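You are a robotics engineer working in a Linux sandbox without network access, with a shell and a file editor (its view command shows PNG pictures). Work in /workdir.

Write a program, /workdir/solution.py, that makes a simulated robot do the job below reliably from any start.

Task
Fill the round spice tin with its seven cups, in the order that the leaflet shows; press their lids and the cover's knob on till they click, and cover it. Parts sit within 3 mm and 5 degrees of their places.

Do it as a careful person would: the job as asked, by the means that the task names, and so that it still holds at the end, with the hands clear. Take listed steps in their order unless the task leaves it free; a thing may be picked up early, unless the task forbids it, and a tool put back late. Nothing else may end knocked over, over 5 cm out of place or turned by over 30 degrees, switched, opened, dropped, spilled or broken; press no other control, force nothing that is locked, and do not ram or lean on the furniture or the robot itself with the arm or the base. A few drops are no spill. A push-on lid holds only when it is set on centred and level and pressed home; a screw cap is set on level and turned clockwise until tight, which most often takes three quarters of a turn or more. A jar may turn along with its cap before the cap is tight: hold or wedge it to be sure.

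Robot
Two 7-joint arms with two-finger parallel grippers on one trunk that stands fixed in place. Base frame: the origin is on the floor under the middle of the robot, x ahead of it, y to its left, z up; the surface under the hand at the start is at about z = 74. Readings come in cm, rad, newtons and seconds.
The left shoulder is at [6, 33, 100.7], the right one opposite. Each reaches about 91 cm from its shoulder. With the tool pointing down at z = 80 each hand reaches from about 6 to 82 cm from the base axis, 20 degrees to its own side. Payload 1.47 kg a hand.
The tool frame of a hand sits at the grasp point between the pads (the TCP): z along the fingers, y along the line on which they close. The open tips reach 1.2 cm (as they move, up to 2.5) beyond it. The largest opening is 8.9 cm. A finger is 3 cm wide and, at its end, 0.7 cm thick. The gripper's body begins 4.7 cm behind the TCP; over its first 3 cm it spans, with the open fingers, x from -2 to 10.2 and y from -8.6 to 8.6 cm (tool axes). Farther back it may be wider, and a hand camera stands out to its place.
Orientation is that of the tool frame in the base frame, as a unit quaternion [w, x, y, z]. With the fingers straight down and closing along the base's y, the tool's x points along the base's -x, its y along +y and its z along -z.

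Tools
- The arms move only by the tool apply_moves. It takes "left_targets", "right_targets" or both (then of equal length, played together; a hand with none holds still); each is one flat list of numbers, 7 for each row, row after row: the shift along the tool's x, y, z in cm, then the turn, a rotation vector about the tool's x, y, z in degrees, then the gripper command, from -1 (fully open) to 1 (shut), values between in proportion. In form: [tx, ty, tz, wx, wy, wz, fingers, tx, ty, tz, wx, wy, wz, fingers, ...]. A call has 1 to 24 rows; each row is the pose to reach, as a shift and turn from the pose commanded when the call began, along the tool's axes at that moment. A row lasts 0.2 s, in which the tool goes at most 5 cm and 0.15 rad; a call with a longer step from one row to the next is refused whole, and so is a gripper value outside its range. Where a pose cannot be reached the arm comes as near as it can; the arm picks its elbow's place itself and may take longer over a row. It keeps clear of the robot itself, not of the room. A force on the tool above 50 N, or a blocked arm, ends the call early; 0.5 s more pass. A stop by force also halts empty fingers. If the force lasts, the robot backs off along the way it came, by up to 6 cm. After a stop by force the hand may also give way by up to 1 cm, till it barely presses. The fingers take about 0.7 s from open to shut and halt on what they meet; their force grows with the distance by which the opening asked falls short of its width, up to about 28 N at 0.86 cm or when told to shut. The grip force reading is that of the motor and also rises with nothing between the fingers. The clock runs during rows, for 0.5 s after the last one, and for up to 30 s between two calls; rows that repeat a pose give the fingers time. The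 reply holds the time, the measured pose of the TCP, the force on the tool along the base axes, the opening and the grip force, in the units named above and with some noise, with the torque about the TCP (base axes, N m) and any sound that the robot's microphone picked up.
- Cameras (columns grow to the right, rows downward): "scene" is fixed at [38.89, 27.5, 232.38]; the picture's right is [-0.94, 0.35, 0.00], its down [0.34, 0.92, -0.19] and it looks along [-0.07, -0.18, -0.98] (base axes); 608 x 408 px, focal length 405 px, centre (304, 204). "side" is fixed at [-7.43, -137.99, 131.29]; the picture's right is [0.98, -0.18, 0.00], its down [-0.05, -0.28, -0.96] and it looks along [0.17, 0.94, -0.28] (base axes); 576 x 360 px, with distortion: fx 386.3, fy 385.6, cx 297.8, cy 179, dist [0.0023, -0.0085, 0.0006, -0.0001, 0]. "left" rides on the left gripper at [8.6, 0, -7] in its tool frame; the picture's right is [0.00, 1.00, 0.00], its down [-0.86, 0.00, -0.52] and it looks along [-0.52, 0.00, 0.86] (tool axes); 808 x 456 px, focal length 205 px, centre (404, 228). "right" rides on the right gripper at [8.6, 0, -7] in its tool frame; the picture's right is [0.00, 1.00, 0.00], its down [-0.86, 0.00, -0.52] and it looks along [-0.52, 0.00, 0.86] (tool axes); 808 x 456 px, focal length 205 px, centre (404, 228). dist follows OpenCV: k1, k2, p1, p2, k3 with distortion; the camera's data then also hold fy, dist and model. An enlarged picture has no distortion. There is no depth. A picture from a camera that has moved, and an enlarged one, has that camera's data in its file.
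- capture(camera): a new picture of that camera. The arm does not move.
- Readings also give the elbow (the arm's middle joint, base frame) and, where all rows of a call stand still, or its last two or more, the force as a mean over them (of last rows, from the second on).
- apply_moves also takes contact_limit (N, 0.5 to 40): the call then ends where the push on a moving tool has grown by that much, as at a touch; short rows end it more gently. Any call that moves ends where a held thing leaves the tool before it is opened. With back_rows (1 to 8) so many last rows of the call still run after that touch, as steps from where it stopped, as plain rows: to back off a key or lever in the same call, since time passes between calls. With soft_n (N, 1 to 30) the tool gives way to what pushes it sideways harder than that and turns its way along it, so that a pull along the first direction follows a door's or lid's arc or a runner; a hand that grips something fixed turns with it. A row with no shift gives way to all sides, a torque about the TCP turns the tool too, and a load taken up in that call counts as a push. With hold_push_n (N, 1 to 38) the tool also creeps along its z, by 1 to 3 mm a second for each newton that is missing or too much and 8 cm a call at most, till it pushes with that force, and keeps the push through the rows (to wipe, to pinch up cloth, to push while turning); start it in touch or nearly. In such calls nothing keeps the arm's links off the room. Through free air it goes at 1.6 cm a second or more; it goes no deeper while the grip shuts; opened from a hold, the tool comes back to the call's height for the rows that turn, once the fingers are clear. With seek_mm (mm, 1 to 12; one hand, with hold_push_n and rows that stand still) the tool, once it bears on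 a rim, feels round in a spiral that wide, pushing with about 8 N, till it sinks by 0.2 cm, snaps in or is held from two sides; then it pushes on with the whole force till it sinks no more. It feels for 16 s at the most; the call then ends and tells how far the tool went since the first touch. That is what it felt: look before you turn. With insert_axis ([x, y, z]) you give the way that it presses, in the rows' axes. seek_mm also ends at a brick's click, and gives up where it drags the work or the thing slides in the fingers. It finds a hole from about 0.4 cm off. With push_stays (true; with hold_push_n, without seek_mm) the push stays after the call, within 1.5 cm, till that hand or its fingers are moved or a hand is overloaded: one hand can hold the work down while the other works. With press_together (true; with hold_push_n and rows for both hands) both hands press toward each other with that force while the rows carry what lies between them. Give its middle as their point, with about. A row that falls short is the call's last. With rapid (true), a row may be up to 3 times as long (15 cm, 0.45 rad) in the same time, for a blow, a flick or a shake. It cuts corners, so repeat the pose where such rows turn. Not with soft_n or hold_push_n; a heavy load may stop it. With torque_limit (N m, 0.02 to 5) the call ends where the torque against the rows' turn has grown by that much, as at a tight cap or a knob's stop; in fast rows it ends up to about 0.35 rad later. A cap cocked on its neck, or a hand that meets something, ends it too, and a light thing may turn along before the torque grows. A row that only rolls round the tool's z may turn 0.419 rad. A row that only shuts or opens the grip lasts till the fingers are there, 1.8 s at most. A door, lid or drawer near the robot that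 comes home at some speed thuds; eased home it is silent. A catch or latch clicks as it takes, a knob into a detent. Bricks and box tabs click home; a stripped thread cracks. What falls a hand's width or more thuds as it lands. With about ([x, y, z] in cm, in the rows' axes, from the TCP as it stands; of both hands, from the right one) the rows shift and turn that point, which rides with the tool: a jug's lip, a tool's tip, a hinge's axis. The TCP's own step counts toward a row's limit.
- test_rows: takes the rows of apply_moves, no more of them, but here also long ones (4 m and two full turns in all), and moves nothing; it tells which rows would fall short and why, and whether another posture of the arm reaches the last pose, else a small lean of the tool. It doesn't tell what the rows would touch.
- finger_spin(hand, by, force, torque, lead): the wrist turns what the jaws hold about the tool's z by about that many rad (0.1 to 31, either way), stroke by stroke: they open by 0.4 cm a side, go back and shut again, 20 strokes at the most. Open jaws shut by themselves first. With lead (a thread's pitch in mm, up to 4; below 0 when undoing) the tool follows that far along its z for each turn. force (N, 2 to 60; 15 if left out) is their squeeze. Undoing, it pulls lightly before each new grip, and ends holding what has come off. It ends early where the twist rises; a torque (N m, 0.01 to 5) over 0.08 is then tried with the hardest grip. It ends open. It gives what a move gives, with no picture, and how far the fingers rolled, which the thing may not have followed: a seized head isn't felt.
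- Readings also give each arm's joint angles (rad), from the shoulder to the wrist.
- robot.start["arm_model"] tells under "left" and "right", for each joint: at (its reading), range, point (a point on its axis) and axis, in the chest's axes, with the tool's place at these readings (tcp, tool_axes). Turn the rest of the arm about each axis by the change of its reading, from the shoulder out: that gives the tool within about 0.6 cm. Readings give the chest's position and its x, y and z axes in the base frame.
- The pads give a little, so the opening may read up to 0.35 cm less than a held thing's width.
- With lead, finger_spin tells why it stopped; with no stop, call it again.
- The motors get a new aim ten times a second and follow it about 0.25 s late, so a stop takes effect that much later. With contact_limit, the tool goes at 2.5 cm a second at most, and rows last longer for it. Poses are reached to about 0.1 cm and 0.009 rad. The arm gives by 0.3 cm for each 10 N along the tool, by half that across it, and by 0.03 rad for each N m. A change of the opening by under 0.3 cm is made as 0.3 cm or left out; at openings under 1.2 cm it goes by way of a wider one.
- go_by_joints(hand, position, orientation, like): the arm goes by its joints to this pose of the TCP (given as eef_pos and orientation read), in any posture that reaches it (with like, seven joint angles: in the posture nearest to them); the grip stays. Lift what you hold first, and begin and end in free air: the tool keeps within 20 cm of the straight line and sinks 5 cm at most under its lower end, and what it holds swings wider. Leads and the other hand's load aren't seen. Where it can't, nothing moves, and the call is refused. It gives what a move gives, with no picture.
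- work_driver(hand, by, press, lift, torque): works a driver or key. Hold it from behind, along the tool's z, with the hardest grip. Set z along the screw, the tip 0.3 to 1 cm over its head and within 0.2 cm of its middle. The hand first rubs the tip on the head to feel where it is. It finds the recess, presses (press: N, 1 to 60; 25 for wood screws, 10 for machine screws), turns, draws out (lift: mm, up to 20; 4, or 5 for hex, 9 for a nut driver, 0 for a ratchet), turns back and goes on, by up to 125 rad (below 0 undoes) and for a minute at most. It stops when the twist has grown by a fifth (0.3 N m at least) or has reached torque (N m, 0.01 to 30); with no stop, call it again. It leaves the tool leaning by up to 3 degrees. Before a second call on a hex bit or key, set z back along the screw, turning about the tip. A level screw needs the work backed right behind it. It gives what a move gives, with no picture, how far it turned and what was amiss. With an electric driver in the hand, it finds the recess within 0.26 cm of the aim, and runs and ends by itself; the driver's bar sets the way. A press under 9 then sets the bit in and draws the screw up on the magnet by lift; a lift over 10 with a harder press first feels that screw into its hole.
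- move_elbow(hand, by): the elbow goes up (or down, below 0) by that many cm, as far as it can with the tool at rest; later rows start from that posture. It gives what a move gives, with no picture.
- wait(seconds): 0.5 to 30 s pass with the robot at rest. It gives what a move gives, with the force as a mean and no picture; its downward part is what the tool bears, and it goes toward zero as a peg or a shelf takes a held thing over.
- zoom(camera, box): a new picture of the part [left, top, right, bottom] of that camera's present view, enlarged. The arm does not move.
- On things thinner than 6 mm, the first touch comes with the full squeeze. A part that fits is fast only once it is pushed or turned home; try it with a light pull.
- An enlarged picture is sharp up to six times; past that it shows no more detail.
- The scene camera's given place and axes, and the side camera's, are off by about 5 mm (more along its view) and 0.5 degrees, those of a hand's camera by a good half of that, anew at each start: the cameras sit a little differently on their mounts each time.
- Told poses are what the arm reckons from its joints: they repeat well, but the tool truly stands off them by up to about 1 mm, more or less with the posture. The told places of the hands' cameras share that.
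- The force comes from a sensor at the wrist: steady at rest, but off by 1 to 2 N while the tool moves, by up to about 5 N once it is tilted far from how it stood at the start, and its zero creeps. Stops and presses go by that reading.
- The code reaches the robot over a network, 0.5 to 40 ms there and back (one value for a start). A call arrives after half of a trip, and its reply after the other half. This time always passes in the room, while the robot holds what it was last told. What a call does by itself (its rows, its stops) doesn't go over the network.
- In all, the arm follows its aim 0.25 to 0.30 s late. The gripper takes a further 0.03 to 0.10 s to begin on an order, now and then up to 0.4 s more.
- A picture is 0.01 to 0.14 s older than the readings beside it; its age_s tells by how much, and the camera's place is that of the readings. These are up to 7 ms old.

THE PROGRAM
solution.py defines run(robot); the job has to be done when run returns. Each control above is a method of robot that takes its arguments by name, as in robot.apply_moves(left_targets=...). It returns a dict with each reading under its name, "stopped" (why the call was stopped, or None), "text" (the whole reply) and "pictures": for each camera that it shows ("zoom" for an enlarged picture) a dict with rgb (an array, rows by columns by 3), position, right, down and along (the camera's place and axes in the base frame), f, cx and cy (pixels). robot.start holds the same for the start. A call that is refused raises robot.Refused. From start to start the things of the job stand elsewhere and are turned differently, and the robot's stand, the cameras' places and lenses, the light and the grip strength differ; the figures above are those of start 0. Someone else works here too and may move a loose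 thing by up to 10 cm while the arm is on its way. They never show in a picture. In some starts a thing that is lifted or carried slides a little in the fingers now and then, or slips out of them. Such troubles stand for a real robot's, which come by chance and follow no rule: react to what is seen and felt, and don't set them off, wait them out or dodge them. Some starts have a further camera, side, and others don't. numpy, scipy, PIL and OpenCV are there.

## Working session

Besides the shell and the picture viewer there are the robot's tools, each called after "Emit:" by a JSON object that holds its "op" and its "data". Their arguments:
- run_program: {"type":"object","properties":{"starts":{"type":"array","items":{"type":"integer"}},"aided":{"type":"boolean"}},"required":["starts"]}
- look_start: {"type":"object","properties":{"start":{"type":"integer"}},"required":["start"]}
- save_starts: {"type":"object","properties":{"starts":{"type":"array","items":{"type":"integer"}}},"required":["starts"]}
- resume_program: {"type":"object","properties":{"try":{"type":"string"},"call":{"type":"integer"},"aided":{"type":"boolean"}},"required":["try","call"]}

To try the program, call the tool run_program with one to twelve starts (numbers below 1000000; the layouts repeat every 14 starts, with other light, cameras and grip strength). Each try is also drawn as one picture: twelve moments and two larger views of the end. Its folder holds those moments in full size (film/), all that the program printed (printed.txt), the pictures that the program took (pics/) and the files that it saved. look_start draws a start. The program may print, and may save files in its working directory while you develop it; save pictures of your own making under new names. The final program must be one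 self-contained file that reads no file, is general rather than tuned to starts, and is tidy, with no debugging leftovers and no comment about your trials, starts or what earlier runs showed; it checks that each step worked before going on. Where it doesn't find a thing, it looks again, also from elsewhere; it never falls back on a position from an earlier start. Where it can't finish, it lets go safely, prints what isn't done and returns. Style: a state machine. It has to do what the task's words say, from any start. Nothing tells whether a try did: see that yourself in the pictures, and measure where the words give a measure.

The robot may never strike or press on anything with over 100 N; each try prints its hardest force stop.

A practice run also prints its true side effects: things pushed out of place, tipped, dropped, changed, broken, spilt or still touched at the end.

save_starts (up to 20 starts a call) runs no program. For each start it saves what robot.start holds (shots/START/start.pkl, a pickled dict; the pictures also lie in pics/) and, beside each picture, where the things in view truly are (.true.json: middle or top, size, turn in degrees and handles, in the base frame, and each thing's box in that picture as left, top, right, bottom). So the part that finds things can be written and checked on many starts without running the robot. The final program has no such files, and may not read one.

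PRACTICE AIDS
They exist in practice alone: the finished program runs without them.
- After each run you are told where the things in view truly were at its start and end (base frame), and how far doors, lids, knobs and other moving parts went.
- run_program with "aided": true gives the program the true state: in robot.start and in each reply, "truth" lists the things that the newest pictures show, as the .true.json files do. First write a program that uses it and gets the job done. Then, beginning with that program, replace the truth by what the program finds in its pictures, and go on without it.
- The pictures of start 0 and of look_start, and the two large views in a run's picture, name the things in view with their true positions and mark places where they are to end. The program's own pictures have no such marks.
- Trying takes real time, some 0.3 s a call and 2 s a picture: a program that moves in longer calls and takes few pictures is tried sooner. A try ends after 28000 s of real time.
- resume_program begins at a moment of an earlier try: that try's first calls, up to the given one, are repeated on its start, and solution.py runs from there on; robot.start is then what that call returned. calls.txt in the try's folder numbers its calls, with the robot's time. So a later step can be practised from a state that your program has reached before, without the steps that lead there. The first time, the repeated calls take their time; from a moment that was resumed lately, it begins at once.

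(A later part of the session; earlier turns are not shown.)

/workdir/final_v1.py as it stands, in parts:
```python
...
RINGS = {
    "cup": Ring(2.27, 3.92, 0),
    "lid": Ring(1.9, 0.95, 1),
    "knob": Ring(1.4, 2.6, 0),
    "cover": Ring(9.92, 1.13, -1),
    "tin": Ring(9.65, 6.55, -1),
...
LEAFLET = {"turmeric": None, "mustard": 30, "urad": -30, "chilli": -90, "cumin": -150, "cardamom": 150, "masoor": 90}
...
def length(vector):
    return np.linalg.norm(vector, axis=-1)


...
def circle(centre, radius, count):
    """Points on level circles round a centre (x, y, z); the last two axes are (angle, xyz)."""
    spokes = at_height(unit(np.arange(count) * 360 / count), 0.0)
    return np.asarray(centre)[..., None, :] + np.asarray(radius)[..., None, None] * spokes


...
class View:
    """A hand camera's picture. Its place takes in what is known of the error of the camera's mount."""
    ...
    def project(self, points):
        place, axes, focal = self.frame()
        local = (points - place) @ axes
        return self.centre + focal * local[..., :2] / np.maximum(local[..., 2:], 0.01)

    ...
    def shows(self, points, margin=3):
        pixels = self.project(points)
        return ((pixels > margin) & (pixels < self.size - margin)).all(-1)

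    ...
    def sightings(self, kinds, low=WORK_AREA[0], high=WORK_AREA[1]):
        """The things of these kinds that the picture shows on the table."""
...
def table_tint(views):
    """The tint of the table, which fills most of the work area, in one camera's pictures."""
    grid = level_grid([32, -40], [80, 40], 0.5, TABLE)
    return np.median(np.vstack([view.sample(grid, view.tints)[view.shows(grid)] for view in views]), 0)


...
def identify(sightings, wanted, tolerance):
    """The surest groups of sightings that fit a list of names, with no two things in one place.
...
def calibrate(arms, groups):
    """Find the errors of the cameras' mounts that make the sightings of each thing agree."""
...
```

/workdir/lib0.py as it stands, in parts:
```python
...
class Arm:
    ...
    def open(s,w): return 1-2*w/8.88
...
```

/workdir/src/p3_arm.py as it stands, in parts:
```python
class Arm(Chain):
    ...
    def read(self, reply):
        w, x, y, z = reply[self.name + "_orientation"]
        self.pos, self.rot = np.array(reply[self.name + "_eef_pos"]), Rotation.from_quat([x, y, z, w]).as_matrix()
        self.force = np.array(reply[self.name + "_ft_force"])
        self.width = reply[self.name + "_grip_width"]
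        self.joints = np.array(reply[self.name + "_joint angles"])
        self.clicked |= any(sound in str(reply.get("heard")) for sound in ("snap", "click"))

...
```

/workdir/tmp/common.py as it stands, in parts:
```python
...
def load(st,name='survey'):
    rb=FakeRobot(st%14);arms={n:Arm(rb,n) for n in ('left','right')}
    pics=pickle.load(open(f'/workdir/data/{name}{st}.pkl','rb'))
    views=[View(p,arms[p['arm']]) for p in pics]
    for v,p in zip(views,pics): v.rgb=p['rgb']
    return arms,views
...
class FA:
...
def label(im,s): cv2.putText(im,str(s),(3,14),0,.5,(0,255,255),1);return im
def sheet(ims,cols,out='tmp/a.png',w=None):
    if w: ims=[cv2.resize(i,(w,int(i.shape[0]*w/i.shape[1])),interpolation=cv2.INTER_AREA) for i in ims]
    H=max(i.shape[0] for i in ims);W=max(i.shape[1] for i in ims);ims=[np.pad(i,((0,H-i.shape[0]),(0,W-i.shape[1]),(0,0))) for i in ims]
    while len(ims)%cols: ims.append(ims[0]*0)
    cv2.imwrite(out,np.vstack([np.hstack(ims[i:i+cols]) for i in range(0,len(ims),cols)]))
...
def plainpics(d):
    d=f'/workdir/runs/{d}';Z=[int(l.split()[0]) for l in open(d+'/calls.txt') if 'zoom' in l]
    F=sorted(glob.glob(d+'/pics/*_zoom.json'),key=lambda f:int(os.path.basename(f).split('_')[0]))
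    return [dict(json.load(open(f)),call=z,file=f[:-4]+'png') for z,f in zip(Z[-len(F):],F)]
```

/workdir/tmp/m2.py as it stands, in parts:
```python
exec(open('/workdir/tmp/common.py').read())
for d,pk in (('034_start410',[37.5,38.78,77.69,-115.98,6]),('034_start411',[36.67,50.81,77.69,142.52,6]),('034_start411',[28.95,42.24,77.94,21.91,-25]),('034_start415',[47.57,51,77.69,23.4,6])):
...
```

```bash
cd /workdir && cat > tmp/seq.py <<'E'
import sys,json,glob,os
d=sys.argv[1];lo,hi=int(sys.argv[2]),int(sys.argv[3])
out=[]
for l in open(d+'/calls.txt'):
    p=l.split();n=int(p[0])
    if lo<=n<=hi:
        if p[3]=='zoom':
            j=json.load(open(f'{d}/pics/{n:03d}_zoom.json'));out.append(f"[{n} {' '.join(str(round(x)) for x in j['position'])} f{round(j['f'])}]")
        else: out.append(p[3][0])
print(''.join(out))
E
cat > tmp/mo.py <<'E'
import sys,cv2,numpy as np
d=sys.argv[1];cols=int(sys.argv[2]);W=1500//cols;ims=[]
for a in sys.argv[3:]:
    n,*c=a.split(':');im=cv2.imread(f'{d}/pics/{int(n):03d}_zoom.png')
    if c: x0,y0,x1,y1=map(int,c[0].split(','));im=im[y0:y1,x0:x1]
    im=cv2.resize(im,(W,int(W*0.565)),interpolation=cv2.INTER_CUBIC);cv2.putText(im,n,(5,22),0,0.7,(0,255,255),2);ims.append(im)
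while len(ims)%cols: ims.append(ims[0]*0)
cv2.imwrite('/workdir/tmp/a.png',np.vstack([np.hstack(ims[i:i+cols]) for i in range(0,len(ims),cols)]))
E
cat runs/038_start510/pics/999_zoom.json; echo; python3 tmp/seq.py runs/038_start510 540 800; echo; python3 tmp/seq.py runs/038_start508 600 720; cat tmp/common.py
```

```text
{"position": [65.34, 28.06, 117.51], "right": [0.3424, -0.9396, 0.0018], "down": [-0.922, -0.3356, 0.1933], "along": [-0.181, -0.0677, -0.9812], "f": 348.2, "cx": 404.0, "cy": 387.9, "age_s": 0.035}

import pickle,glob,time,sys,os
import numpy as np
np.set_printoptions(precision=2,suppress=True,linewidth=190)
for f in sorted(glob.glob('/workdir/src/p*.py')): exec(compile(open(f).read(),f,'exec'))
TRUTH=pickle.load(open('/workdir/data/truth.pkl','rb'))
class FakeRobot:
    def __init__(s,st): s.start=pickle.load(open(f'/workdir/shots/{st}/start.pkl','rb'))
def load(st,name='survey'):
    rb=FakeRobot(st%14);arms={n:Arm(rb,n) for n in ('left','right')}
    pics=pickle.load(open(f'/workdir/data/{name}{st}.pkl','rb'))
    views=[View(p,arms[p['arm']]) for p in pics]
    for v,p in zip(views,pics): v.rgb=p['rgb']
    return arms,views
def tabletint(arms,views):
    G=level_grid([32,-40],[80,40],.5,TABLE)
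    for a in arms.values():
        a.table_tint=np.median(np.vstack([v.sample(G,v.tints)[v.shows(G)] for v in views if v.arm is a]),0)
def tname(n): return 'lid' if 'lid' in n else 'knob' if 'knob' in n else 'cover' if 'cover' in n else n.split()[0]
def loadscene(st):
    arms,views=load(st);tabletint(arms,views[:10])
    for n,e in pickle.load(open(f'data/cal{st}.pkl','rb')).items(): arms[n].mount_error=np.r_[e,0][:7]
    things=[Thing(k,n,at_height(xy,TABLE)) for k,n,xy in pickle.load(open(f'data/things{st}.pkl','rb'))]
    return arms,views,Scene(things,views[:10])
def drawscene(sc):
    H=(sc.room<=0).sum(0);im=cv2.applyColorMap(np.uint8(H*23),cv2.COLORMAP_JET);im[H==0]=60;im[(H==0)&(sc.bare==0)]=110
    im=cv2.resize(im,None,fx=2,fy=2,interpolation=0)
    for t in sc.things:
        p=(t.xy-WORK_AREA[0])/sc.CELL*2;cv2.circle(im,(int(p[1]),int(p[0])),int(BODIES[t.kind][0][0]/sc.CELL*2),(255,255,255),1)
    return im[::-1,::-1].copy()
class FA:
    pass
def runpics(d):
    d=glob.glob(f'/workdir/runs/{d}')[0];P=sum((pickle.load(open(f,'rb')) for f in sorted(glob.glob(d+'/pics*.pkl'))),[])
    last={p['arm']:p for p in P}
    for p in P: p['tint'],p['mount']=last[p['arm']]['tint'],last[p['arm']]['mount']
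    return P
def mkview(p):
    a=FA();a.pos=p['pos'];a.rot=p['rot'];a.width=p.get('width') or gw(p);a.mount_error=np.r_[p['mount'],0][:7];a.table_tint=p['tint'];q=dict(p,rgb=cv2.imdecode(p['rgb'],1));v=View(q,a);v.rgb=q['rgb'];return v
def mkscene(p):
    T=[Thing(k,n,f.copy(),None,b is not None,fa,yaw=y) for k,n,f,b,fa,y in p['things']]
    for t,x in zip(T,p['things']): t.base=None if x[3] is None else T[x[3]]
    sc=Scene.__new__(Scene);sc.things=T;sc.tin,sc.cover=sc.named('tin'),sc.named('cover');return sc
def canvas(v,k=1,gain=1.3): return cv2.resize(np.uint8(np.clip(v.rgb[...,::-1]*gain,0,255)),None,fx=k,fy=k,interpolation=cv2.INTER_CUBIC)
def dots(im,px,col,k=1):
    for u,w in px:
        if abs(u)<5000 and abs(w)<5000: cv2.circle(im,(int((u+.5)*k*8-4),int((w+.5)*k*8-4)),8,col,-1,cv2.LINE_AA,3)
def drawfit(im,v,foot,rings,k=1,band=.2):
    for r in rings:
        dots(im,v.project(circle(foot+r.height*UP,r.radius,24)),(0,255,0),k);dots(im,v.edge(foot,r,band,rings),(0,0,255),k)
def label(im,s): cv2.putText(im,str(s),(3,14),0,.5,(0,255,255),1);return im
def sheet(ims,cols,out='tmp/a.png',w=None):
    if w: ims=[cv2.resize(i,(w,int(i.shape[0]*w/i.shape[1])),interpolation=cv2.INTER_AREA) for i in ims]
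    H=max(i.shape[0] for i in ims);W=max(i.shape[1] for i in ims);ims=[np.pad(i,((0,H-i.shape[0]),(0,W-i.shape[1]),(0,0))) for i in ims]
    while len(ims)%cols: ims.append(ims[0]*0)
    cv2.imwrite(out,np.vstack([np.hstack(ims[i:i+cols]) for i in range(0,len(ims),cols)]))
def truefoot(p,t):
    c=[x for x in p['truth'] or [] if tname(x['name'])==t.name]
    if not c: return None
    x=min(c,key=lambda x:length(np.array(x['centre'][:2])-t.xy));return np.r_[x['centre'][:2],x['foot_top_z'][0]]

def gw(p):
    if p['thing'] is None or p['state']=='survey': return 8.88
    h=HOLDS[p['things'][p['thing']][0]]
    return {'aim':h.width,'grasp':h.width+h.room,'check':h.width+.6}.get(p['state'],5.2)
def surveys(P):
    i=0
    while i<len(P):
        if P[i]['state']!='survey': i+=1;continue
        yield i;i+=14
def runscene(d,k,st=None):
    """scene of k-th survey"""
    P=runpics(d);i=list(surveys(P))[k];V=[mkview(p) for p in P[i:i+14]]
    sc=Scene(mkscene(P[min(i+14,len(P)-1)]).things,V)
    st=int(d.split('start')[1]);rb=FakeRobot(st if os.path.exists(f'/workdir/shots/{st}') else st%14)
    pl=Planner([Arm(rb,'left'),Arm(rb,'right')]);pl.scene=sc
    return sc,V,pl
import json
def plainpics(d):
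    d=f'/workdir/runs/{d}';Z=[int(l.split()[0]) for l in open(d+'/calls.txt') if 'zoom' in l]
    F=sorted(glob.glob(d+'/pics/*_zoom.json'),key=lambda f:int(os.path.basename(f).split('_')[0]))
    return [dict(json.load(open(f)),call=z,file=f[:-4]+'png') for z,f in zip(Z[-len(F):],F)]Traceback (most recent call last):
  File "/workdir/tmp/seq.py", line 8, in <module>
    j=json.load(open(f'{d}/pics/{n:03d}_zoom.json'));out.append(f"[{n} {' '.join(str(round(x)) for x in j['position'])} f{round(j['f'])}]")
                ~~~~^^^^^^^^^^^^^^^^^^^^^^^^^^^^^^^
FileNotFoundError: [Errno 2] No such file or directory: 'runs/038_start510/pics/541_zoom.json'
Traceback (most recent call last):
  File "/workdir/tmp/seq.py", line 8, in <module>
    j=json.load(open(f'{d}/pics/{n:03d}_zoom.json'));out.append(f"[{n} {' '.join(str(round(x)) for x in j['position'])} f{round(j['f'])}]")
                ~~~~^^^^^^^^^^^^^^^^^^^^^^^^^^^^^^^
FileNotFoundError: [Errno 2] No such file or directory: 'runs/038_start508/pics/607_zoom.json'
```

```bash
cd /workdir && cat > tmp/seq.py <<'E'
exec(open('/workdir/tmp/common.py').read())
d=sys.argv[1];lo,hi=int(sys.argv[2]),int(sys.argv[3])
P={p['call']:p for p in plainpics(d)};out=[]
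for l in open(f'/workdir/runs/{d}/calls.txt'):
    p=l.split();n=int(p[0])
    if lo<=n<=hi:
        if p[3]=='zoom':
            j=P[n];out.append('S' if round(j['f'])in range(340,356) else f"[{n} {' '.join(str(round(x)) for x in j['position'])}]")
        else: out.append(p[3][0])
print(''.join(out))
E
cat > tmp/mo.py <<'E'
exec(open('/workdir/tmp/common.py').read())
d=sys.argv[1];cols=int(sys.argv[2]);W=1500//cols;ims=[];P={p['call']:p for p in plainpics(d)}
for a in sys.argv[3:]:
    n,*c=a.split(':');im=cv2.imread(P[int(n)]['file'])
    if c: x0,y0,x1,y1=map(int,c[0].split(','));im=im[y0:y1,x0:x1]
    im=cv2.resize(np.uint8(np.clip(im*1.3,0,255)),(W,int(W*0.565)),interpolation=cv2.INTER_CUBIC);cv2.putText(im,n,(5,22),0,0.7,(0,255,255),2);ims.append(im)
while len(ims)%cols: ims.append(ims[0]*0)
cv2.imwrite('/workdir/tmp/a.png',np.vstack([np.hstack(ims[i:i+cols]) for i in range(0,len(ims),cols)]))
E
python3 tmp/seq.py 038_start510 540 800; echo; python3 tmp/seq.py 038_start508 600 720;echo; python3 tmp/seq.py 038_start513 40 200; echo; python3 tmp/seq.py 038_start513 680 950
```

```text
gSggSggSgSgSgSgggggSgSggSggSgSgSgSgggggggg[582 78 10 98]aa[585 84 14 92]agggggaSgSggSggSgSgSgSgggggSgSggSggSgSgSgSgggggggg[636 78 10 98]aa[639 84 14 92]agggggaSgSggSggSgSgSgSgggggSgSggSggSgSgSgSggggSgSggSgSggSgSggggSgSggSgSggSgSgggggggg[724 78 10 98]aa[727 84 14 92]aa[730 83 14 89]aaaagggggaSgSggSggSgSgSgSgggggSgSggSggSgSgSgSggggSgSggSgSggSgSggggSgSg

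ggggaSgSggSggSgSgSgSggggSgSggSgSggSgSggggSgSggSgSggSgSgggggSgSggSggSgSgSgSgggggSgSggSggSgSgSgSggggSgSggSgSggSgSggggSgSggS

Sggggg[46 46 13 95]ama[50 48 12 89]aa[53 48 12 86]aaagaaaaaaggaSgSggSggSgSgSgSgggggSgSggSggSgSgSgSggggSgSggSgSggSgSggggSgSggSgSggSgSggggg[141 49 14 95]ama[145 51 13 89]aa[148 51 13 86]aaag[153 68 12 95][154 68 12 95]aaaaaaaaaa[165 68 12 95]g[167 49 -4 95]aa[170 51 -6 89]aa[173 51 -6 86]aaag[178 73 20 95][179 73 20 95]aaaaaaaaaa[190 73 20 95]g[192 49 -15 95]aa[195 51 -17 89]aa[198 51 -17 86]aa

aaa[683 63 16 93]gg[686 58 43 92]aa[689 58 42 86]aa[692 58 42 83]aaag[697 71 18 92][698 71 18 92]aaaaaaaa[707 71 18 92]g[709 68 19 93]aaaaaaaaaaaaa[723 68 19 93]g[725 60 -6 94]aa[728 61 -8 87]aa[731 61 -8 84]aaag[736 76 44 94][737 76 44 94]aaaaaggaSgSggSggSgSgSgSgggggaSgSggSggSgSgSgSggggSgSggSgSggSgSggggSgSggSgSggSgSggggggaaaaaaaggggaSgSggSggSgSgSgSgggggSgSggSggSgSgSgSggggSgSggSgSggSgSggggSgSggSgSggSgSgggaaaaaaaggggSgSggSggSgSgSgSgggggaSgSggSggSgSgS
```

```bash
cd /workdir && python3 tmp/seq.py 038_start510 490 540; python3 tmp/seq.py 038_start508 560 610;python3 tmp/mo.py 038_start510 3 582 585 730; cp tmp/a.png tmp/b.png; python3 tmp/mo.py 038_start513 3 725 728 731 736 737 53; python3 - <<'E'
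import cv2,numpy as np
cv2.imwrite('/workdir/tmp/a.png',np.vstack([cv2.imread('/workdir/tmp/b.png'),cv2.imread('/workdir/tmp/a.png')]))
E
```

```text
aaag[494 63 34 94][495 63 34 94]aaaaaaaa[504 63 34 94]g[506 63 34 93]aaaaaaaaaa[517 63 34 93]ggg[521 78 9 98]aa[524 84 14 92]aaa[528 84 14 89]aaaagggggaSg
ggg[563 85 -21 99]aa[566 91 -24 92]aa[569 91 -24 89]aaagggaggggggaSgSggSggSgSgSgSgggggaSgSggS
```

View /workdir/tmp/a.png

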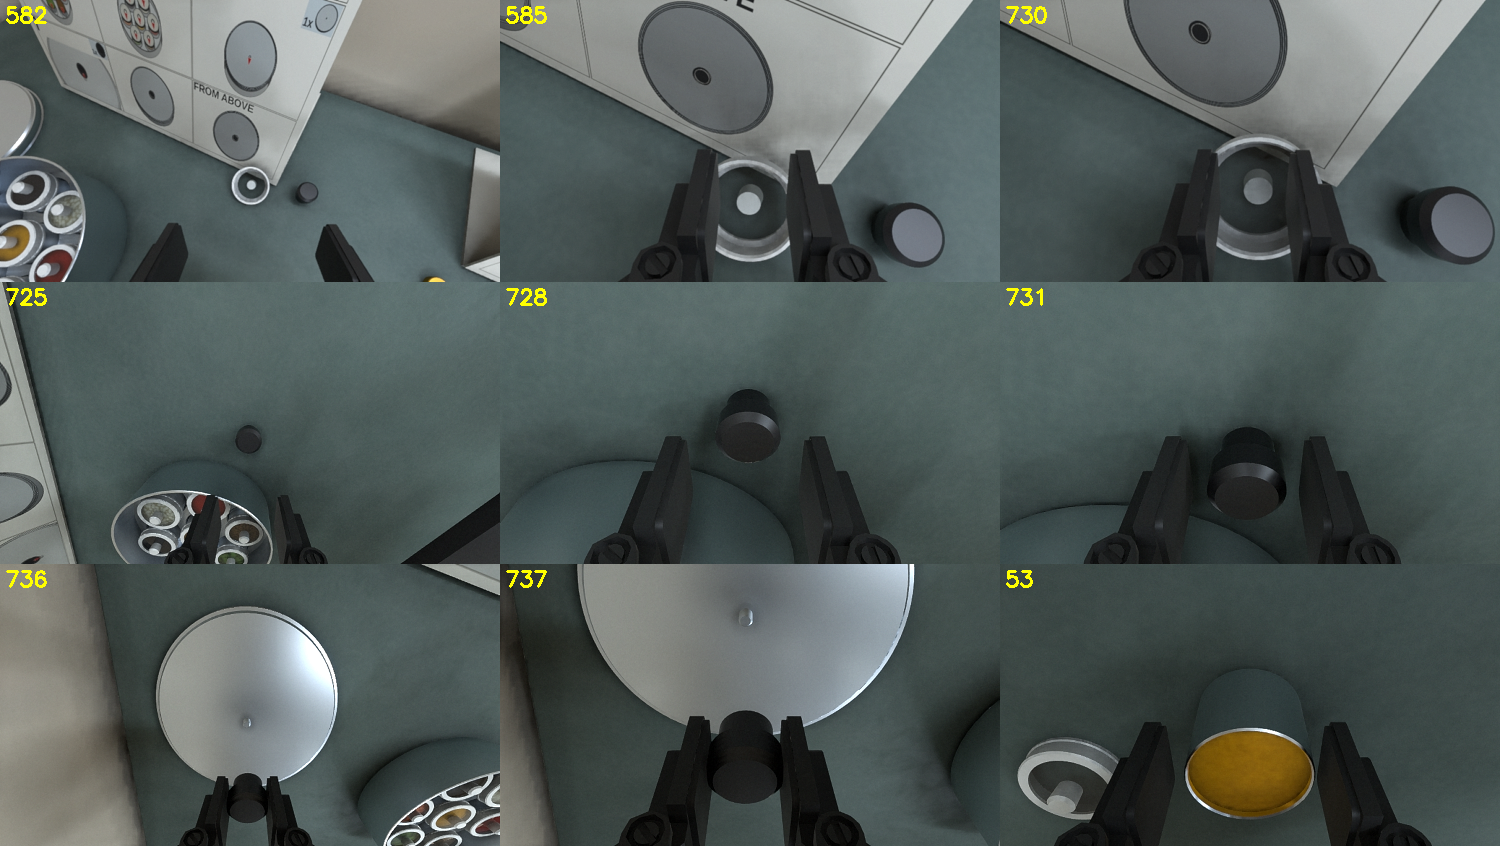

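```bash
cd /workdir && python3 tmp/seq.py 038_start510 40 490 | fold -w 220
```

```text
Sggggggg[48 78 17 95]aa[51 80 16 89]aa[54 80 16 86]aaagg[60 69 31 95][61 69 31 95]aaaaaaaaa[71 69 31 95]g[73 60 14 95]aa[76 62 13 89]aa[79 62 13 86]aaag[84 72 40 95][85 72 40 95]aaaaaaaaaaaaaa[100 72 40 95]g[102 65 -3 95
]aa[105 67 -5 89]aa[108 67 -4 86]aaag[113 74 26 95][114 74 26 95]aaaaaaaaa[124 73 26 95]g[126 70 5 95]aa[129 72 4 89]aa[132 72 3 86]aaag[137 63 19 95][138 63 19 95]aaaaaaaaaa[149 63 19 95]g[151 63 4 95]aa[154 65 3 89]aa[
157 65 3 86]aaag[162 63 31 95][163 63 31 95]aaaaaaaaa[173 63 31 95]g[175 69 12 95]aa[178 71 12 89]aa[181 71 12 86]aaag[186 62 30 95][187 62 30 95]aaaaaaaaa[197 62 31 95]g[199 48 0 95]aa[202 49 -1 89]aa[205 49 -1 86]aaag[
210 62 31 95][211 62 31 95]aaaaaaaaa[221 62 31 95]gg[224 44 12 94]ama[228 46 11 87]aa[231 46 11 85]aaagg[237 69 31 94][238 69 31 94]aaaaaaaa[247 69 31 94]g[249 69 31 93]aaaaaaaaaaaa[262 69 31 93]gg[265 76 21 98]aa[268 82
 17 92]aa[271 82 17 89]aaaagggaSgSggSggSgSgSgSgggggSgSggSggSgSgSgSggggggg[322 73 -5 95]aa[325 75 -7 89]aa[328 75 -7 86]aaagg[334 72 36 95][335 72 36 95]aaaaaaaa[344 72 36 95]g[346 73 36 93]aaaaaaaaaaaaa[360 73 36 93]g[36
2 79 9 95]aa[365 81 8 89]aa[368 81 8 85]aaagg[374 73 29 95][375 73 29 95]aaaaaaaa[384 73 29 95]g[386 75 29 93]aaaaaaaaaaaaa[400 75 29 93]gg[403 51 29 94]ama[407 53 29 88]aa[410 53 29 85]aaagg[416 70 25 94][417 70 25 94]a
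aaaaaaa[426 70 25 94]g[428 70 25 93]aaaaaaaaaaa[440 70 24 93]gg[443 51 46 94]ama[447 53 46 88]aa[450 53 46 85]aaag[455 64 27 94][456 64 27 94]aaaaaaaaa[466 64 27 94]g[468 64 27 93]aaaaaaaaaaa[480 64 27 93]g[482 43 64 94]
ama[486 45 66 88]aa[489 45 66 85]a
```

```bash
cd /workdir && sed -n 735,746p runs/038_start513/calls.txt; sed -n 826,850p runs/038_start513/calls.txt | tr '\n' ';'; echo; sed -n 53,68p runs/038_start513/calls.txt| tr '\n' ';';  python3 tmp/seq.py 038_start513 200 680 | fold -w 220
```

```text
735 1098.0 s go_by_joints
736 1098.0 s zoom
737 1098.1 s zoom
738 1099.3 s apply_moves
739 1104.6 s apply_moves
740 1105.7 s apply_moves
741 1107.0 s apply_moves
742 1108.4 s apply_moves
743 1110.6 s go_by_joints
744 1112.3 s go_by_joints
745 1113.7 s apply_moves
746 1113.8 s zoom
826 1250.2 s apply_moves;827 1251.2 s apply_moves;828 1252.7 s apply_moves;829 1255.3 s go_by_joints;830 1257.3 s go_by_joints;831 1259.7 s go_by_joints;832 1261.3 s go_by_joints;833 1262.7 s apply_moves;834 1262.7 s zoom;835 1264.5 s go_by_joints;836 1264.6 s zoom;837 1266.7 s go_by_joints;838 1267.8 s go_by_joints;839 1267.8 s zoom;840 1269.1 s go_by_joints;841 1270.2 s go_by_joints;842 1270.2 s zoom;843 1271.7 s go_by_joints;844 1271.8 s zoom;845 1273.9 s go_by_joints;846 1273.9 s zoom;847 1277.8 s go_by_joints;848 1277.8 s zoom;849 1279.6 s go_by_joints;850 1281.5 s go_by_joints;
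53 78.0 s zoom;54 78.8 s apply_moves;55 80.5 s apply_moves;56 82.3 s apply_moves;57 83.2 s go_by_joints;58 87.4 s apply_moves;59 91.6 s apply_moves;60 93.7 s apply_moves;61 94.7 s apply_moves;62 96.0 s apply_moves;63 97.4 s apply_moves;64 99.9 s go_by_joints;65 101.2 s go_by_joints;66 102.6 s apply_moves;67 102.7 s zoom;68 104.3 s go_by_joints;aag[203 72 6 95][204 72 7 95]aaaaaaaaaa[215 72 6 95]gggggggg[224 72 4 95]aa[227 73 6 89]aa[230 73 5 86]aaagaggggggaSgSggSggSgSgSgSgggggaSgSggSggSgSgSgSggggSgSggSgSggSgSggggSgSggSgSggSgSg[314 72 1 95]aa[317 74 2 89]aa[320
 74 2 86]aaag[325 62 15 95][326 62 15 95]aaaaaaaaaa[337 62 15 95]gg[340 40 -1 95]ama[344 41 0 89]aa[347 41 0 86]aaagg[353 62 13 95][354 62 13 95]aaaaaaaaaa[365 62 13 95]g[367 76 -21 96]aa[370 78 -21 90]aa[373 78 -21 87]a
aag[378 53 22 96][379 53 22 96]aaaaaaaaa[389 53 22 96]gggggggg[398 59 -22 96]aa[401 61 -24 90]aa[404 61 -24 87]aaagg[410 62 15 96][411 62 15 96]aaaaaaaaaa[422 62 15 96]g[424 69 -12 95]aa[427 71 -13 89]aa[430 72 -13 86]aa
agg[436 66 13 95][437 66 13 95]aaaaaaaa[446 66 13 95]g[448 68 12 93]aaaaaaaaaaaaa[462 68 12 93]gg[465 47 25 94]ama[469 49 24 88]aa[472 49 24 85]aaagg[478 73 15 94][479 73 15 94]aaaaaaaa[488 73 15 94]g[490 73 16 93]aaaaaa
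aaaaaa[503 73 16 93]gg[506 55 37 94]ama[510 57 38 88]aa[513 57 38 85]aaagg[519 73 9 94][520 73 9 94]aaaaaaaa[529 73 9 94]g[531 73 9 93]aaaaaaaaaaaa[544 73 9 93]gggggggg[553 80 -11 95]aa[556 83 -11 89]aa[559 83 -11 86]aaa
g[564 65 11 95][565 65 11 95]aaaaaaaa[574 65 11 95]gggggggg[583 67 5 93]aaaaaaaaaaa[595 67 5 93]g[597 61 -12 94]aa[600 63 -14 88]aa[603 63 -14 85]aaag[608 62 9 94][609 62 9 94]aaaaaaaa[618 62 9 94]g[620 62 9 93]aaaaaaaaa
aa[632 62 9 93]ggggggg[640 84 -19 96]aa[643 88 -19 89]aa[646 88 -19 86]aaagg[652 59 20 96][653 59 20 96]aaaaaaaaa[663 59 20 96]ggggggg[671 63 16 93]aaaaaaaaa
```

```bash
cd /workdir && for d in runs/*; do n=$(grep -c "left the tool" $d/printed.txt 2>/dev/null); m=$(grep -c "left the tool" $d/log.txt 2>/dev/null); if [ "${n:-0}" != 0 -o "${m:-0}" != 0 ]; then echo "== $d"; if [ -f $d/log.txt ]; then awk '/^== /{st=$2" "$3} /^== grasp/{g=last} /^[0-9]+ [0-9.]+ (apply|go_by)/{last=$2} /left the tool/&&/^[0-9]/{print "   ",st,"dt",$2-g,$1,$3,$4,$5,$6,$7,"w",$17}' $d/log.txt; else grep "left the tool" $d/printed.txt | cut -c1-60; fi; fi; done; ls runs | sed 's/_start/ /' | awk '{a[$1]=a[$1]" "$2}END{for(k in a)print k":"a[k]}' | sort | tr '\n' ';'
```

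```text
== runs/005_start0
t=83.0 left p=[55.85 -4.   87.79] err [-0.15  0.   -0.21] [-
== runs/012_start0
    grasp mustard dt 17.9 81 apply l [48.0, -7.59, 87.64] w 0.0
== runs/012_start5
    carry chilli dt 21.6 177 go_by r [71.71, -12.99, 91.64] w 0.0
== runs/013_start3
    grasp cumin dt 13.3 187 apply r [36.97, -26.81, 88.33] w 1.12
== runs/013_start9
    carry cumin dt 14.2 220 go_by r [40.6, -0.85, 89.56] w 0.0
== runs/015_start0
    grasp cumin dt 12.8 239 apply r [48.24, 0.29, 86.96] w 0.0
== runs/016_start106
    grasp cardamom dt 2.9 190 apply r [67.35, -21.15, 86.51] w 1.68
    grasp cover dt 3 740 apply l [66.04, 43.46, 87.89] w 0.0
== runs/019_start3
    grasp lid dt 3 838 apply r [68.8, -20.78, 87.04] w 0.0
== runs/019_start9
    carry cardamom dt 5 245 go_by r [62.76, 7.38, 88.39] w 0.0
    carry lid dt 3.8 481 go_by l [64.37, 0.04, 87.74] w 0.0
== runs/020_start210
    grasp masoor dt 3 308 apply r [61.49, -29.97, 86.49] w 0.0
== runs/021_start2
     dt 131 86 apply r [51.45, -28.55, 88.3] w 2.12
== runs/022_start200
    grasp chilli dt 3 137 apply r [67.51, -12.55, 86.97] w 0.0
== runs/023_start301
In carry: the right arm was stopped (right hand): the held t
== runs/023_start303
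In grasp: the right arm was stopped in row 5 (right hand): t
In grasp: the left arm was stopped in row 5 (left hand): the
== runs/023_start304
In grasp: the left arm was stopped in row 5 (left hand): the
In grasp: the left arm was stopped in row 5 (left hand): the
== runs/023_start305
In grasp: the right arm was stopped in row 4 (right hand): t
== runs/023_start306
In grasp: the right arm was stopped in row 5 (right hand): t
== runs/023_start307
In grasp: the right arm was stopped in row 5 (right hand): t
In grasp: the left arm was stopped in row 5 (left hand): the
== runs/025_start304
    grasp lid dt 2.5 265 apply l [49.85, -4.7, 87.02] w 0.0
== runs/025_start305
    grasp chilli dt 2.9 139 apply r [66.94, -7.07, 87.51] w 0.0
== runs/027_start304
    grasp lid dt 2.5 379 apply r [72.52, -15.81, 86.99] w 0.0
== runs/033_start400
    grasp lid dt 2.9 474 apply r [71.83, -11.75, 87.08] w 0.0
== runs/037_start205
    grasp chilli dt 3.5 368 apply r [39.44, 9.78, 87.13] w 0.0
    grasp cardamom dt 3.1 906 apply r [61.67, -16.47, 86.48] w 0.0
    carry masoor dt 5.1 1027 go_by l [51.71, 2.85, 88.31] w 0.0
== runs/038_start508
In carry: the right arm was stopped (right hand): the held t
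== runs/038_start510
In grasp: the left arm was stopped in row 5 (left hand): the
== runs/038_start513
In grasp: the left arm was stopped in row 5 (left hand): the
In carry: the right arm was stopped (right hand): the held t
002: 0;003: 0;004: 0;005: 0;006: 0;007: 0 1 2 3 4 5 6;008: 0;009: 0 2;010: 1 10 11 12 13 3 4 5 6 7 8 9;011: 0;012: 0 3 5;013: 0 3 5 9;014: 0 3;015: 0 1 13 2 4 6;016: 101 103 105 106 107 108 109 110;017: 3 9;018: 3 9;019: 3 9;020: 200 201 202 203 204 205 206 207 208 209 210 211;021: 1 10 2 7;022: 2 200;023: 300 301 302 303 304 305 306 307 308 309 310 311;024: 202 203 205 208;025: 304 305;026: 305;027: 304;028: 305;029: 203;030: 208;031: 208;032: 208;033: 208 400 401 402;034: 403 404 405 406 407 408 409 410 411 412 413 415;035: 407 409;036: 412;037: 205;038: 504 505 506 507 508 509 510 511 512 513 514 515;
```

```bash
cd /workdir && cp -r src src_final1 && cat > solution.py <<'E'
import numpy as np
def show(r,keys):
    for t in r.get('truth') or []:
        if any(k in t['name'] for k in keys) : print({k:t[k] for k in ('name','centre','tilt','foot_top_z','size')})
def run(robot):
    s=robot.start
    print(s.keys())
    r=robot.zoom(camera='left',box=[324,200,484,330]);show(r,['lid'])
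    r=robot.apply_moves(left_targets=[0,0,0,0,0,0,1]);print(r['text'][:900])
    r=robot.zoom(camera='left',box=[324,200,484,330]);show(r,['lid'])
    r=robot.apply_moves(left_targets=[0,0,0,0,0,0,0,0.5,0,-2,0,0,0,0,1,0,-5,0,0,0,-1,-1,0,-8,0,0,0,-1]);print(r['text'][:300])
    r=robot.zoom(camera='left',box=[344,130,464,250]);show(r,['lid'])
E
```

```text
(no output)
```

Emit:
{"op": "resume_program", "data": {"try": "038_start510", "call": 731, "aided": true}}

```text
start 510: the program ran to its end; ended at 1047 s after 5 calls; force stops 0; side effects: none; picture: runs/039_start510/film.png
truly, at the start (base frame, cm): turmeric cup middle [71.7, 18.3, 76.0], turned 96.0 degrees; chilli powder cup middle [64.2, 7.9, 76.0], turned -77.0 degrees; urad dal cup middle [59.7, 0.1, 76.0], turned 97.0 degrees; mustard seed cup middle [53.9, 16.1, 76.0], turned 108.0 degrees; masoor dal cup middle [42.4, 4.5, 76.0], turned -171.0 degrees; cardamom cup middle [63.1, 15.2, 76.0], turned 88.0 degrees; cumin cup middle [57.4, 6.8, 76.0], turned 107.0 degrees; big steel cover middle [65.7, 57.1, 75.2], turned 101.0 degrees; window cup lid middle [38.1, 60.0, 75.0], turned -152.0 degrees; window cup lid middle [44.6, 29.9, 75.0], turned 38.0 degrees; window cup lid middle [44.3, 44.0, 75.0], turned -8.0 degrees; window cup lid middle [73.9, 10.0, 75.0], turned 111.0 degrees; window cup lid middle [69.0, -1.6, 75.0], turned 81.0 degrees; window cup lid middle [80.5, 18.2, 75.0], turned 107.0 degrees; window cup lid middle [38.5, 15.3, 75.0], turned 158.0 degrees; black cover knob middle [87.5, 7.7, 75.4], turned -98.0 degrees
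truly, at the end (base frame, cm): turmeric cup middle [62.1, 31.5, 76.4], turned 107.0 degrees; chilli powder cup middle [63.3, 25.4, 76.4], turned -138.0 degrees; urad dal cup middle [67.9, 29.6, 76.4], turned 97.0 degrees; mustard seed cup middle [66.9, 35.5, 76.4], turned 164.0 degrees; masoor dal cup middle [61.0, 37.6, 76.4], turned 148.0 degrees; cardamom cup middle [56.3, 33.6, 76.4], turned 85.0 degrees; cumin cup middle [57.5, 27.6, 76.4], turned 162.0 degrees; big steel cover middle [65.7, 57.1, 75.2], turned 101.0 degrees; window cup lid middle [56.3, 33.6, 78.7], turned 167.0 degrees; window cup lid middle [63.3, 25.4, 78.7], turned 35.0 degrees; window cup lid middle [57.5, 27.6, 78.7], turned -27.0 degrees; window cup lid middle [67.9, 29.6, 78.7], turned 127.0 degrees; window cup lid middle [66.9, 35.5, 78.7], turned 126.0 degrees; window cup lid middle [80.1, 5.8, 75.2], turned 73.0 degrees; window cup lid middle [62.1, 31.5, 78.7], turned -174.0 degrees; black cover knob middle [87.5, 7.7, 75.4], turned -98.0 degrees
pos: [28.04, -32.99, 105.99]
right_orientation: [0.002, 1.0, 0.0, 0.0]
right_ft_force: [-0.6, 0.4, -0.3]
right_mean force: [-0.73, 0.45, -0.44]
right_wrist_torque: [-0.06, -0.1, 0.0]
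right_grip_width: 8.88
right_gripper_force: 0.0
right_joint angles: [-0.955, -1.121, 0.49, 2.44, 0.443, 1.751, -0.641]
right_elbow: [-6.08, -11.7, 117.59]
left joints allow a turn about the tool's z of: [4.712, -1.92]
chest position: [0.01, -0.0, 100.71]
chest axes: [[1.0, 0.0, 0.0], [0.0, 1.0, 0.0], [0.0, 0.0, 1.0]]
{'name': 'window cup lid', 'centre': [56.3, 33.6, 78.7], 'tilt': 0, 'foot_top_z': [77.7, 79.7], 'size': [5.2, 5.1, 2.0]}
{'name': 'window cup lid', 'centre': [63.3, 25.4, 78.7], 'tilt': 0, 'foot_top_z': [77.7, 79.7], 'size': [5.2, 5.1, 2.0]}
{'name': 'window cup lid', 'centre': [57.5, 27.6, 78.7], 'tilt': 0, 'foot_top_z': [77.7, 79.7], 'size': [5.2, 5.1, 2.0]}
{'name': 'window cup lid', 'centre': [67.9, 29.6, 78.7], 'tilt': 0, 'foot_top_z': [77.7, 79.7], 'size': [5.2, 5.1, 2.0]}
{'name': 'window cup lid', 'centre': [66.9, 35.5, 78.7], 'tilt': 0, 'foot_top_z': [77.7, 79.7], 'size': [5.2, 5.1, 2.0]}
{'name': 'window cup lid', 'centre': [84.5, 14.9, 75.1], 'tilt': 153, 'foot_top_z': [72.8, 77.4], 'size': [5.2, 5.1, 2.0]}
{'name': 'window cup lid', 'centre': [62.1, 31.5, 78.7], 'tilt': 0, 'foot_top_z': [77.7, 79.7], 'size': [5.2, 5.1, 2.0]}
clock: 1046.6
left_eef_pos: [77.7, 10.01, 82.37]
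left_orientation: [-0.124, 0.87, 0.279, 0.387]
left_ft_force: [0.2, -1.3, -0.3]
left_wrist_torque: [0.13, -0.01, 0.12]
left_grip_width: 8.88
left_gripper_force: 0.2
left_joint angles: [-2.229, -1.108, 2.402, 1.265, -0.243, 0.6, 1.436]
left_elbow: [25.
{'name': 'window cup lid', 'centre': [56.3, 33.6, 78.7], 'tilt': 0, 'foot_top_z': [77.7, 79.7], 'size': [5.2, 5.1, 2.0]}
{'name': 'window cup lid', 'centre': [63.3, 25.4, 78.7], 'tilt': 0, 'foot_top_z': [77.7, 79.7], 'size': [5.2, 5.1, 2.0]}
{'name': 'window cup lid', 'centre': [57.5, 27.6, 78.7], 'tilt': 0, 'foot_top_z': [77.7, 79.7], 'size': [5.2, 5.1, 2.0]}
{'name': 'window cup lid', 'centre': [67.9, 29.6, 78.7], 'tilt': 0, 'foot_top_z': [77.7, 79.7], 'size': [5.2, 5.1, 2.0]}
{'name': 'window cup lid', 'centre': [66.9, 35.5, 78.7], 'tilt': 0, 'foot_top_z': [77.7, 79.7], 'size': [5.2, 5.1, 2.0]}
{'name': 'window cup lid', 'centre': [80.1, 5.8, 75.2], 'tilt': 153, 'foot_top_z': [72.7, 77.6], 'size': [5.2, 5.1, 2.0]}
{'name': 'window cup lid', 'centre': [62.1, 31.5, 78.7], 'tilt': 0, 'foot_top_z': [77.7, 79.7], 'size': [5.2, 5.1, 2.0]}
```

```bash
cd /workdir && cat > solution.py <<'E'
import numpy as np
def show(r,keys):
    for t in r.get('truth') or []:
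        if any(k in t['name'] for k in keys) and (t['tilt'] or 'knob' in t['name']): print({k:t[k] for k in t if k!='box'})
def run(robot):
    s=robot.start
    print({k:s.get(k) for k in ('clock','stopped','heard','left_eef_pos','left_grip_width','left_ft_force','right_eef_pos','right_grip_width','right_orientation')})
    show(robot.capture(camera='left'),['lid','knob']);show(robot.capture(camera='right'),['lid','knob']);show(robot.capture(camera='scene'),['lid','knob'])
E
sed -n 569,577p runs/038_start508/calls.txt | tr '\n' ';'; cat tmp/drop.py
```

```text
569 845.6 s zoom;570 846.5 s apply_moves;571 847.7 s apply_moves;572 849.2 s apply_moves;573 851.1 s go_by_joints;574 854.0 s go_by_joints;575 855.2 s go_by_joints;576 856.5 s apply_moves;577 858.5 s go_by_joints;

def drop(job,share):
    """let the held thing go on the way to its goal"""
    arm=job.arm;d=at_height(job.goal()[:2]-job.held_foot()[:2],0);L=length(d);n=int(L*share/4.8)+1
    step=d*share/n;f=1-2*(arm.width+2.5)/FULLY_OPEN
    rows=np.array([[*(step*(i+1))@arm.aim_rot,0,0,0,1 if i<n-1 else f] for i in range(n+1)])
    r=job.robot.apply_moves(**{arm.name+'_targets':rows.ravel().tolist()});arm.read(r);arm.aim=arm.pos;arm.opening=arm.width
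    return job.goal()[:2]-d[:2]*(1-share)
```

Emit:
{"op": "resume_program", "data": {"try": "038_start508", "call": 575, "aided": true}}

```text
start 508: the program ran to its end; ended at 855 s after 3 calls; force stops 0; side effects: none; picture: runs/040_start508/film.png
truly, at the start (base frame, cm): turmeric cup middle [52.2, -3.8, 76.0], turned 126.0 degrees; chilli powder cup middle [67.6, -12.6, 76.0], turned 103.0 degrees; urad dal cup middle [59.1, -19.6, 76.0], turned 95.0 degrees; mustard seed cup middle [46.4, 18.2, 76.0], turned -127.0 degrees; masoor dal cup middle [60.1, -11.4, 76.0], turned 107.0 degrees; cardamom cup middle [49.9, 4.0, 76.0], turned 158.0 degrees; cumin cup middle [80.3, 3.7, 76.0], turned -19.0 degrees; big steel cover middle [68.5, 36.6, 75.2], turned 91.0 degrees; window cup lid middle [51.1, 27.0, 75.0], turned 106.0 degrees; window cup lid middle [37.6, 30.4, 75.0], turned -2.0 degrees; window cup lid middle [40.6, 43.6, 75.0], turned 91.0 degrees; window cup lid middle [51.0, -20.5, 75.0], turned -11.0 degrees; window cup lid middle [76.3, -16.8, 75.0], turned 97.0 degrees; window cup lid middle [77.8, -4.8, 75.0], turned 22.0 degrees; window cup lid middle [92.0, -23.7, 75.0], turned 132.0 degrees; black cover knob middle [45.3, -8.8, 75.4], turned -167.0 degrees
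truly, at the end (base frame, cm): turmeric cup middle [64.0, 13.3, 76.4], turned 145.0 degrees; chilli powder cup middle [64.5, 7.0, 76.4], turned 168.0 degrees; urad dal cup middle [69.5, 10.7, 76.4], turned 100.0 degrees; mustard seed cup middle [69.1, 16.7, 76.4], turned -72.0 degrees; masoor dal cup middle [63.4, 19.5, 76.4], turned 63.0 degrees; cardamom cup middle [58.2, 15.9, 76.4], turned 159.0 degrees; cumin cup middle [58.8, 9.6, 76.4], turned 154.0 degrees; big steel cover middle [68.5, 36.6, 75.2], turned 91.0 degrees; window cup lid middle [69.5, 10.7, 78.7], turned 89.0 degrees; window cup lid middle [69.1, 16.7, 78.7], turned 116.0 degrees; window cup lid middle [64.5, 7.0, 78.7], turned 50.0 degrees; window cup lid middle [64.0, 13.3, 78.7], turned 21.0 degrees; window cup lid middle [58.2, 15.9, 78.7], turned 126.0 degrees; window cup lid middle [58.8, 9.6, 78.7], turned 47.0 degrees; window cup lid middle [66.6, 9.3, 79.4], turned 37.0 degrees; black cover knob middle [45.3, -8.8, 75.4], turned -167.0 degrees
{'clock': 855.2, 'stopped': 'stopped (right hand): the held thing left the tool; the commanded pose is now the measured one', 'heard': None, 'left_eef_pos': [27.91, 33.0, 106.06], 'left_grip_width': 4.0, 'left_ft_force': [-1.4, -0.4, 0.8], 'right_eef_pos': [64.93, 8.72, 87.1], 'right_grip_width': 0.0, 'right_orientation': [-0.17, 0.825, 0.403, 0.359]}
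{'name': 'window cup lid', 'centre': [66.2, 9.5, 79.6], 'size': [5.2, 5.1, 2.0], 'yaw': 40.0, 'tilt': 160, 'foot_top_z': [77.5, 81.7]}
{'name': 'black cover knob', 'centre': [45.3, -8.8, 75.4], 'size': [2.8, 2.8, 2.7], 'yaw': -167.0, 'tilt': 0, 'foot_top_z': [74.0, 76.7]}
{'name': 'window cup lid', 'centre': [66.6, 9.3, 79.6], 'size': [5.2, 5.1, 2.0], 'yaw': 40.0, 'tilt': 156, 'foot_top_z': [77.6, 81.7]}
{'name': 'black cover knob', 'centre': [45.3, -8.8, 75.4], 'size': [2.8, 2.8, 2.7], 'yaw': -167.0, 'tilt': 0, 'foot_top_z': [74.0, 76.7]}
{'name': 'window cup lid', 'centre': [66.6, 9.3, 79.5], 'size': [5.2, 5.1, 2.0], 'yaw': 37.0, 'tilt': 158, 'foot_top_z': [77.6, 81.5]}
{'name': 'black cover knob', 'centre': [45.3, -8.8, 75.4], 'size': [2.8, 2.8, 2.7], 'yaw': -167.0, 'tilt': 0, 'foot_top_z': [74.0, 76.7]}
```

Emit:
{"op": "resume_program", "data": {"try": "038_start513", "call": 739, "aided": true}}

```text
start 513: the program ran to its end; ended at 1105 s after 3 calls; force stops 0; side effects: sb knob is still touched; picture: runs/041_start513/film.png
truly, at the start (base frame, cm): turmeric cup middle [39.7, 16.1, 76.0], turned 155.0 degrees; chilli powder cup middle [67.1, -1.1, 76.0], turned 98.0 degrees; urad dal cup middle [45.0, -10.4, 76.0], turned -31.0 degrees; mustard seed cup middle [44.2, -0.1, 76.0], turned -12.0 degrees; masoor dal cup middle [55.6, -18.6, 76.0], turned -90.0 degrees; cardamom cup middle [70.6, -22.1, 76.0], turned -82.0 degrees; cumin cup middle [35.0, -5.7, 76.0], turned 7.0 degrees; big steel cover middle [69.4, 42.7, 75.2], turned 86.0 degrees; window cup lid middle [47.8, 36.8, 75.0], turned 85.0 degrees; window cup lid middle [55.3, 52.2, 75.0], turned 3.0 degrees; window cup lid middle [40.0, 26.1, 75.0], turned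 -2.0 degrees; window cup lid middle [80.8, -19.7, 75.0], turned 179.0 degrees; window cup lid middle [55.9, -8.2, 75.0], turned -127.0 degrees; window cup lid middle [65.0, -9.1, 75.0], turned 58.0 degrees; window cup lid middle [75.1, -10.4, 75.0], turned 72.0 degrees; black cover knob middle [58.5, -0.2, 75.4], turned 82.0 degrees
truly, at the end (base frame, cm): turmeric cup middle [61.4, 14.3, 76.4], turned -173.0 degrees; chilli powder cup middle [61.1, 8.0, 76.4], turned 157.0 degrees; urad dal cup middle [66.7, 11.0, 76.4], turned -29.0 degrees; mustard seed cup middle [66.8, 17.1, 76.4], turned 58.0 degrees; masoor dal cup middle [61.7, 20.3, 76.4], turned -133.0 degrees; cardamom cup middle [56.2, 17.6, 76.4], turned 38.0 degrees; cumin cup middle [55.9, 11.4, 76.4], turned -21.0 degrees; big steel cover middle [69.4, 42.8, 75.2], turned 86.0 degrees; window cup lid middle [66.7, 11.0, 78.7], turned 56.0 degrees; window cup lid middle [61.7, 20.3, 78.7], turned 67.0 degrees; window cup lid middle [66.8, 17.1, 78.7], turned -5.0 degrees; window cup lid middle [56.2, 17.6, 78.7], turned -149.0 degrees; window cup lid middle [55.9, 11.4, 78.7], turned -111.0 degrees; window cup lid middle [61.4, 14.3, 78.7], turned 75.0 degrees; window cup lid middle [61.1, 8.0, 78.7], turned 111.0 degrees; black cover knob middle [69.4, 42.8, 76.8], turned 158.0 degrees
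{'clock': 1104.6, 'stopped': 'stopped in row 23 (left hand): the held thing left the tool; the commanded pose is now the measured one', 'heard': None, 'left_eef_pos': [69.53, 42.81, 80.64], 'left_grip_width': 0.0, 'left_ft_force': [-1.1, -0.2, 1.1], 'right_eef_pos': [27.98, -32.96, 106.01], 'right_grip_width': 1.84, 'right_orientation': [0.001, 1.0, 0.0, 0.0]}
{'name': 'black cover knob', 'centre': [69.4, 42.8, 76.8], 'size': [2.8, 2.8, 2.7], 'yaw': 158.0, 'tilt': 0, 'foot_top_z': [75.4, 78.1]}
{'name': 'black cover knob', 'centre': [69.4, 42.8, 76.8], 'size': [2.8, 2.8, 2.7], 'yaw': 158.0, 'tilt': 0, 'foot_top_z': [75.4, 78.1]}
{'name': 'black cover knob', 'centre': [69.4, 42.8, 76.8], 'size': [2.8, 2.8, 2.7], 'yaw': 158.0, 'tilt': 0, 'foot_top_z': [75.4, 78.1]}
```

```bash
cd /workdir && cp final_v1.py solution.py && cat >> tmp/common.py <<'E'

def plainviews(d,lo,hi):
    """survey views of a plain run, calibrated on its first survey"""
    P=[p for p in plainpics(d) if 340<p['f']<356];arms=[]
    for i in range(2):
        a=FA();a.pos=np.array([0,0,300.]);a.rot=np.eye(3);a.width=8.88;a.mount_error=np.zeros(7);arms.append(a)
    def mk(p,k):
        rgb=cv2.imread(p['file'])[...,::-1].copy();v=View(dict(p,rgb=rgb),arms[k]);v.rgb=rgb;v.fingers[:]=0;return v
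    V0=[mk(p,i//7) for i,p in enumerate(P[:14])]
    for a in arms: a.table_tint=table_tint([v for v in V0 if v.arm is a])
    names=[*LEAFLET,*['lid']*7,'knob','cover','tin'];S=[s for v in V0 for s in v.sightings(RINGS)]
    for tol in (1.6,.5): calibrate(arms,[m for m in identify(S,names,tol) if m[0].kind in('cup','lid')])
    Q=[p for p in P if lo<=p['call']<=hi][:26]
    return V0,[mk(p,i//7 if i<14 else (i-14)//6) for i,p in enumerate(Q)]
def crops(V,c,r,size=180,draw=None):
    out=[]
    for i,v in enumerate(V):
        if not v.shows(np.array(c)): continue
        u=v.project(np.array(c));k=size/(2*r*v.focal/length(c-v.told_place))
        M=np.array([[k,0,size/2-k*u[0]],[0,k,size/2-k*u[1]]])
        im=cv2.warpAffine(np.uint8(np.clip(v.rgb[...,::-1]*1.3,0,255)),M,(size,size),flags=cv2.INTER_CUBIC)
        if draw is not None:
            for p in v.project(draw)*k+M[:,2]: cv2.circle(im,(int(p[0]*8),int(p[1]*8)),6,(0,255,0),-1,cv2.LINE_AA,3)
        out.append(label(im,i))
    return out
E
cat > tmp/p1.py <<'E'
exec(open('/workdir/tmp/common.py').read())
V0,V=plainviews('038_start508',576,700);a=crops(V,np.array([66.5,9.5,79.2]),6,190);print(len(a))
V0,W=plainviews('038_start510',640,724);b=crops(W,np.array([84.5,14.9,75.2]),5,190);print(len(b))
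sheet(a[:16]+b[:8],8)
E
python3 tmp/p1.py
```

```text
18
15
```

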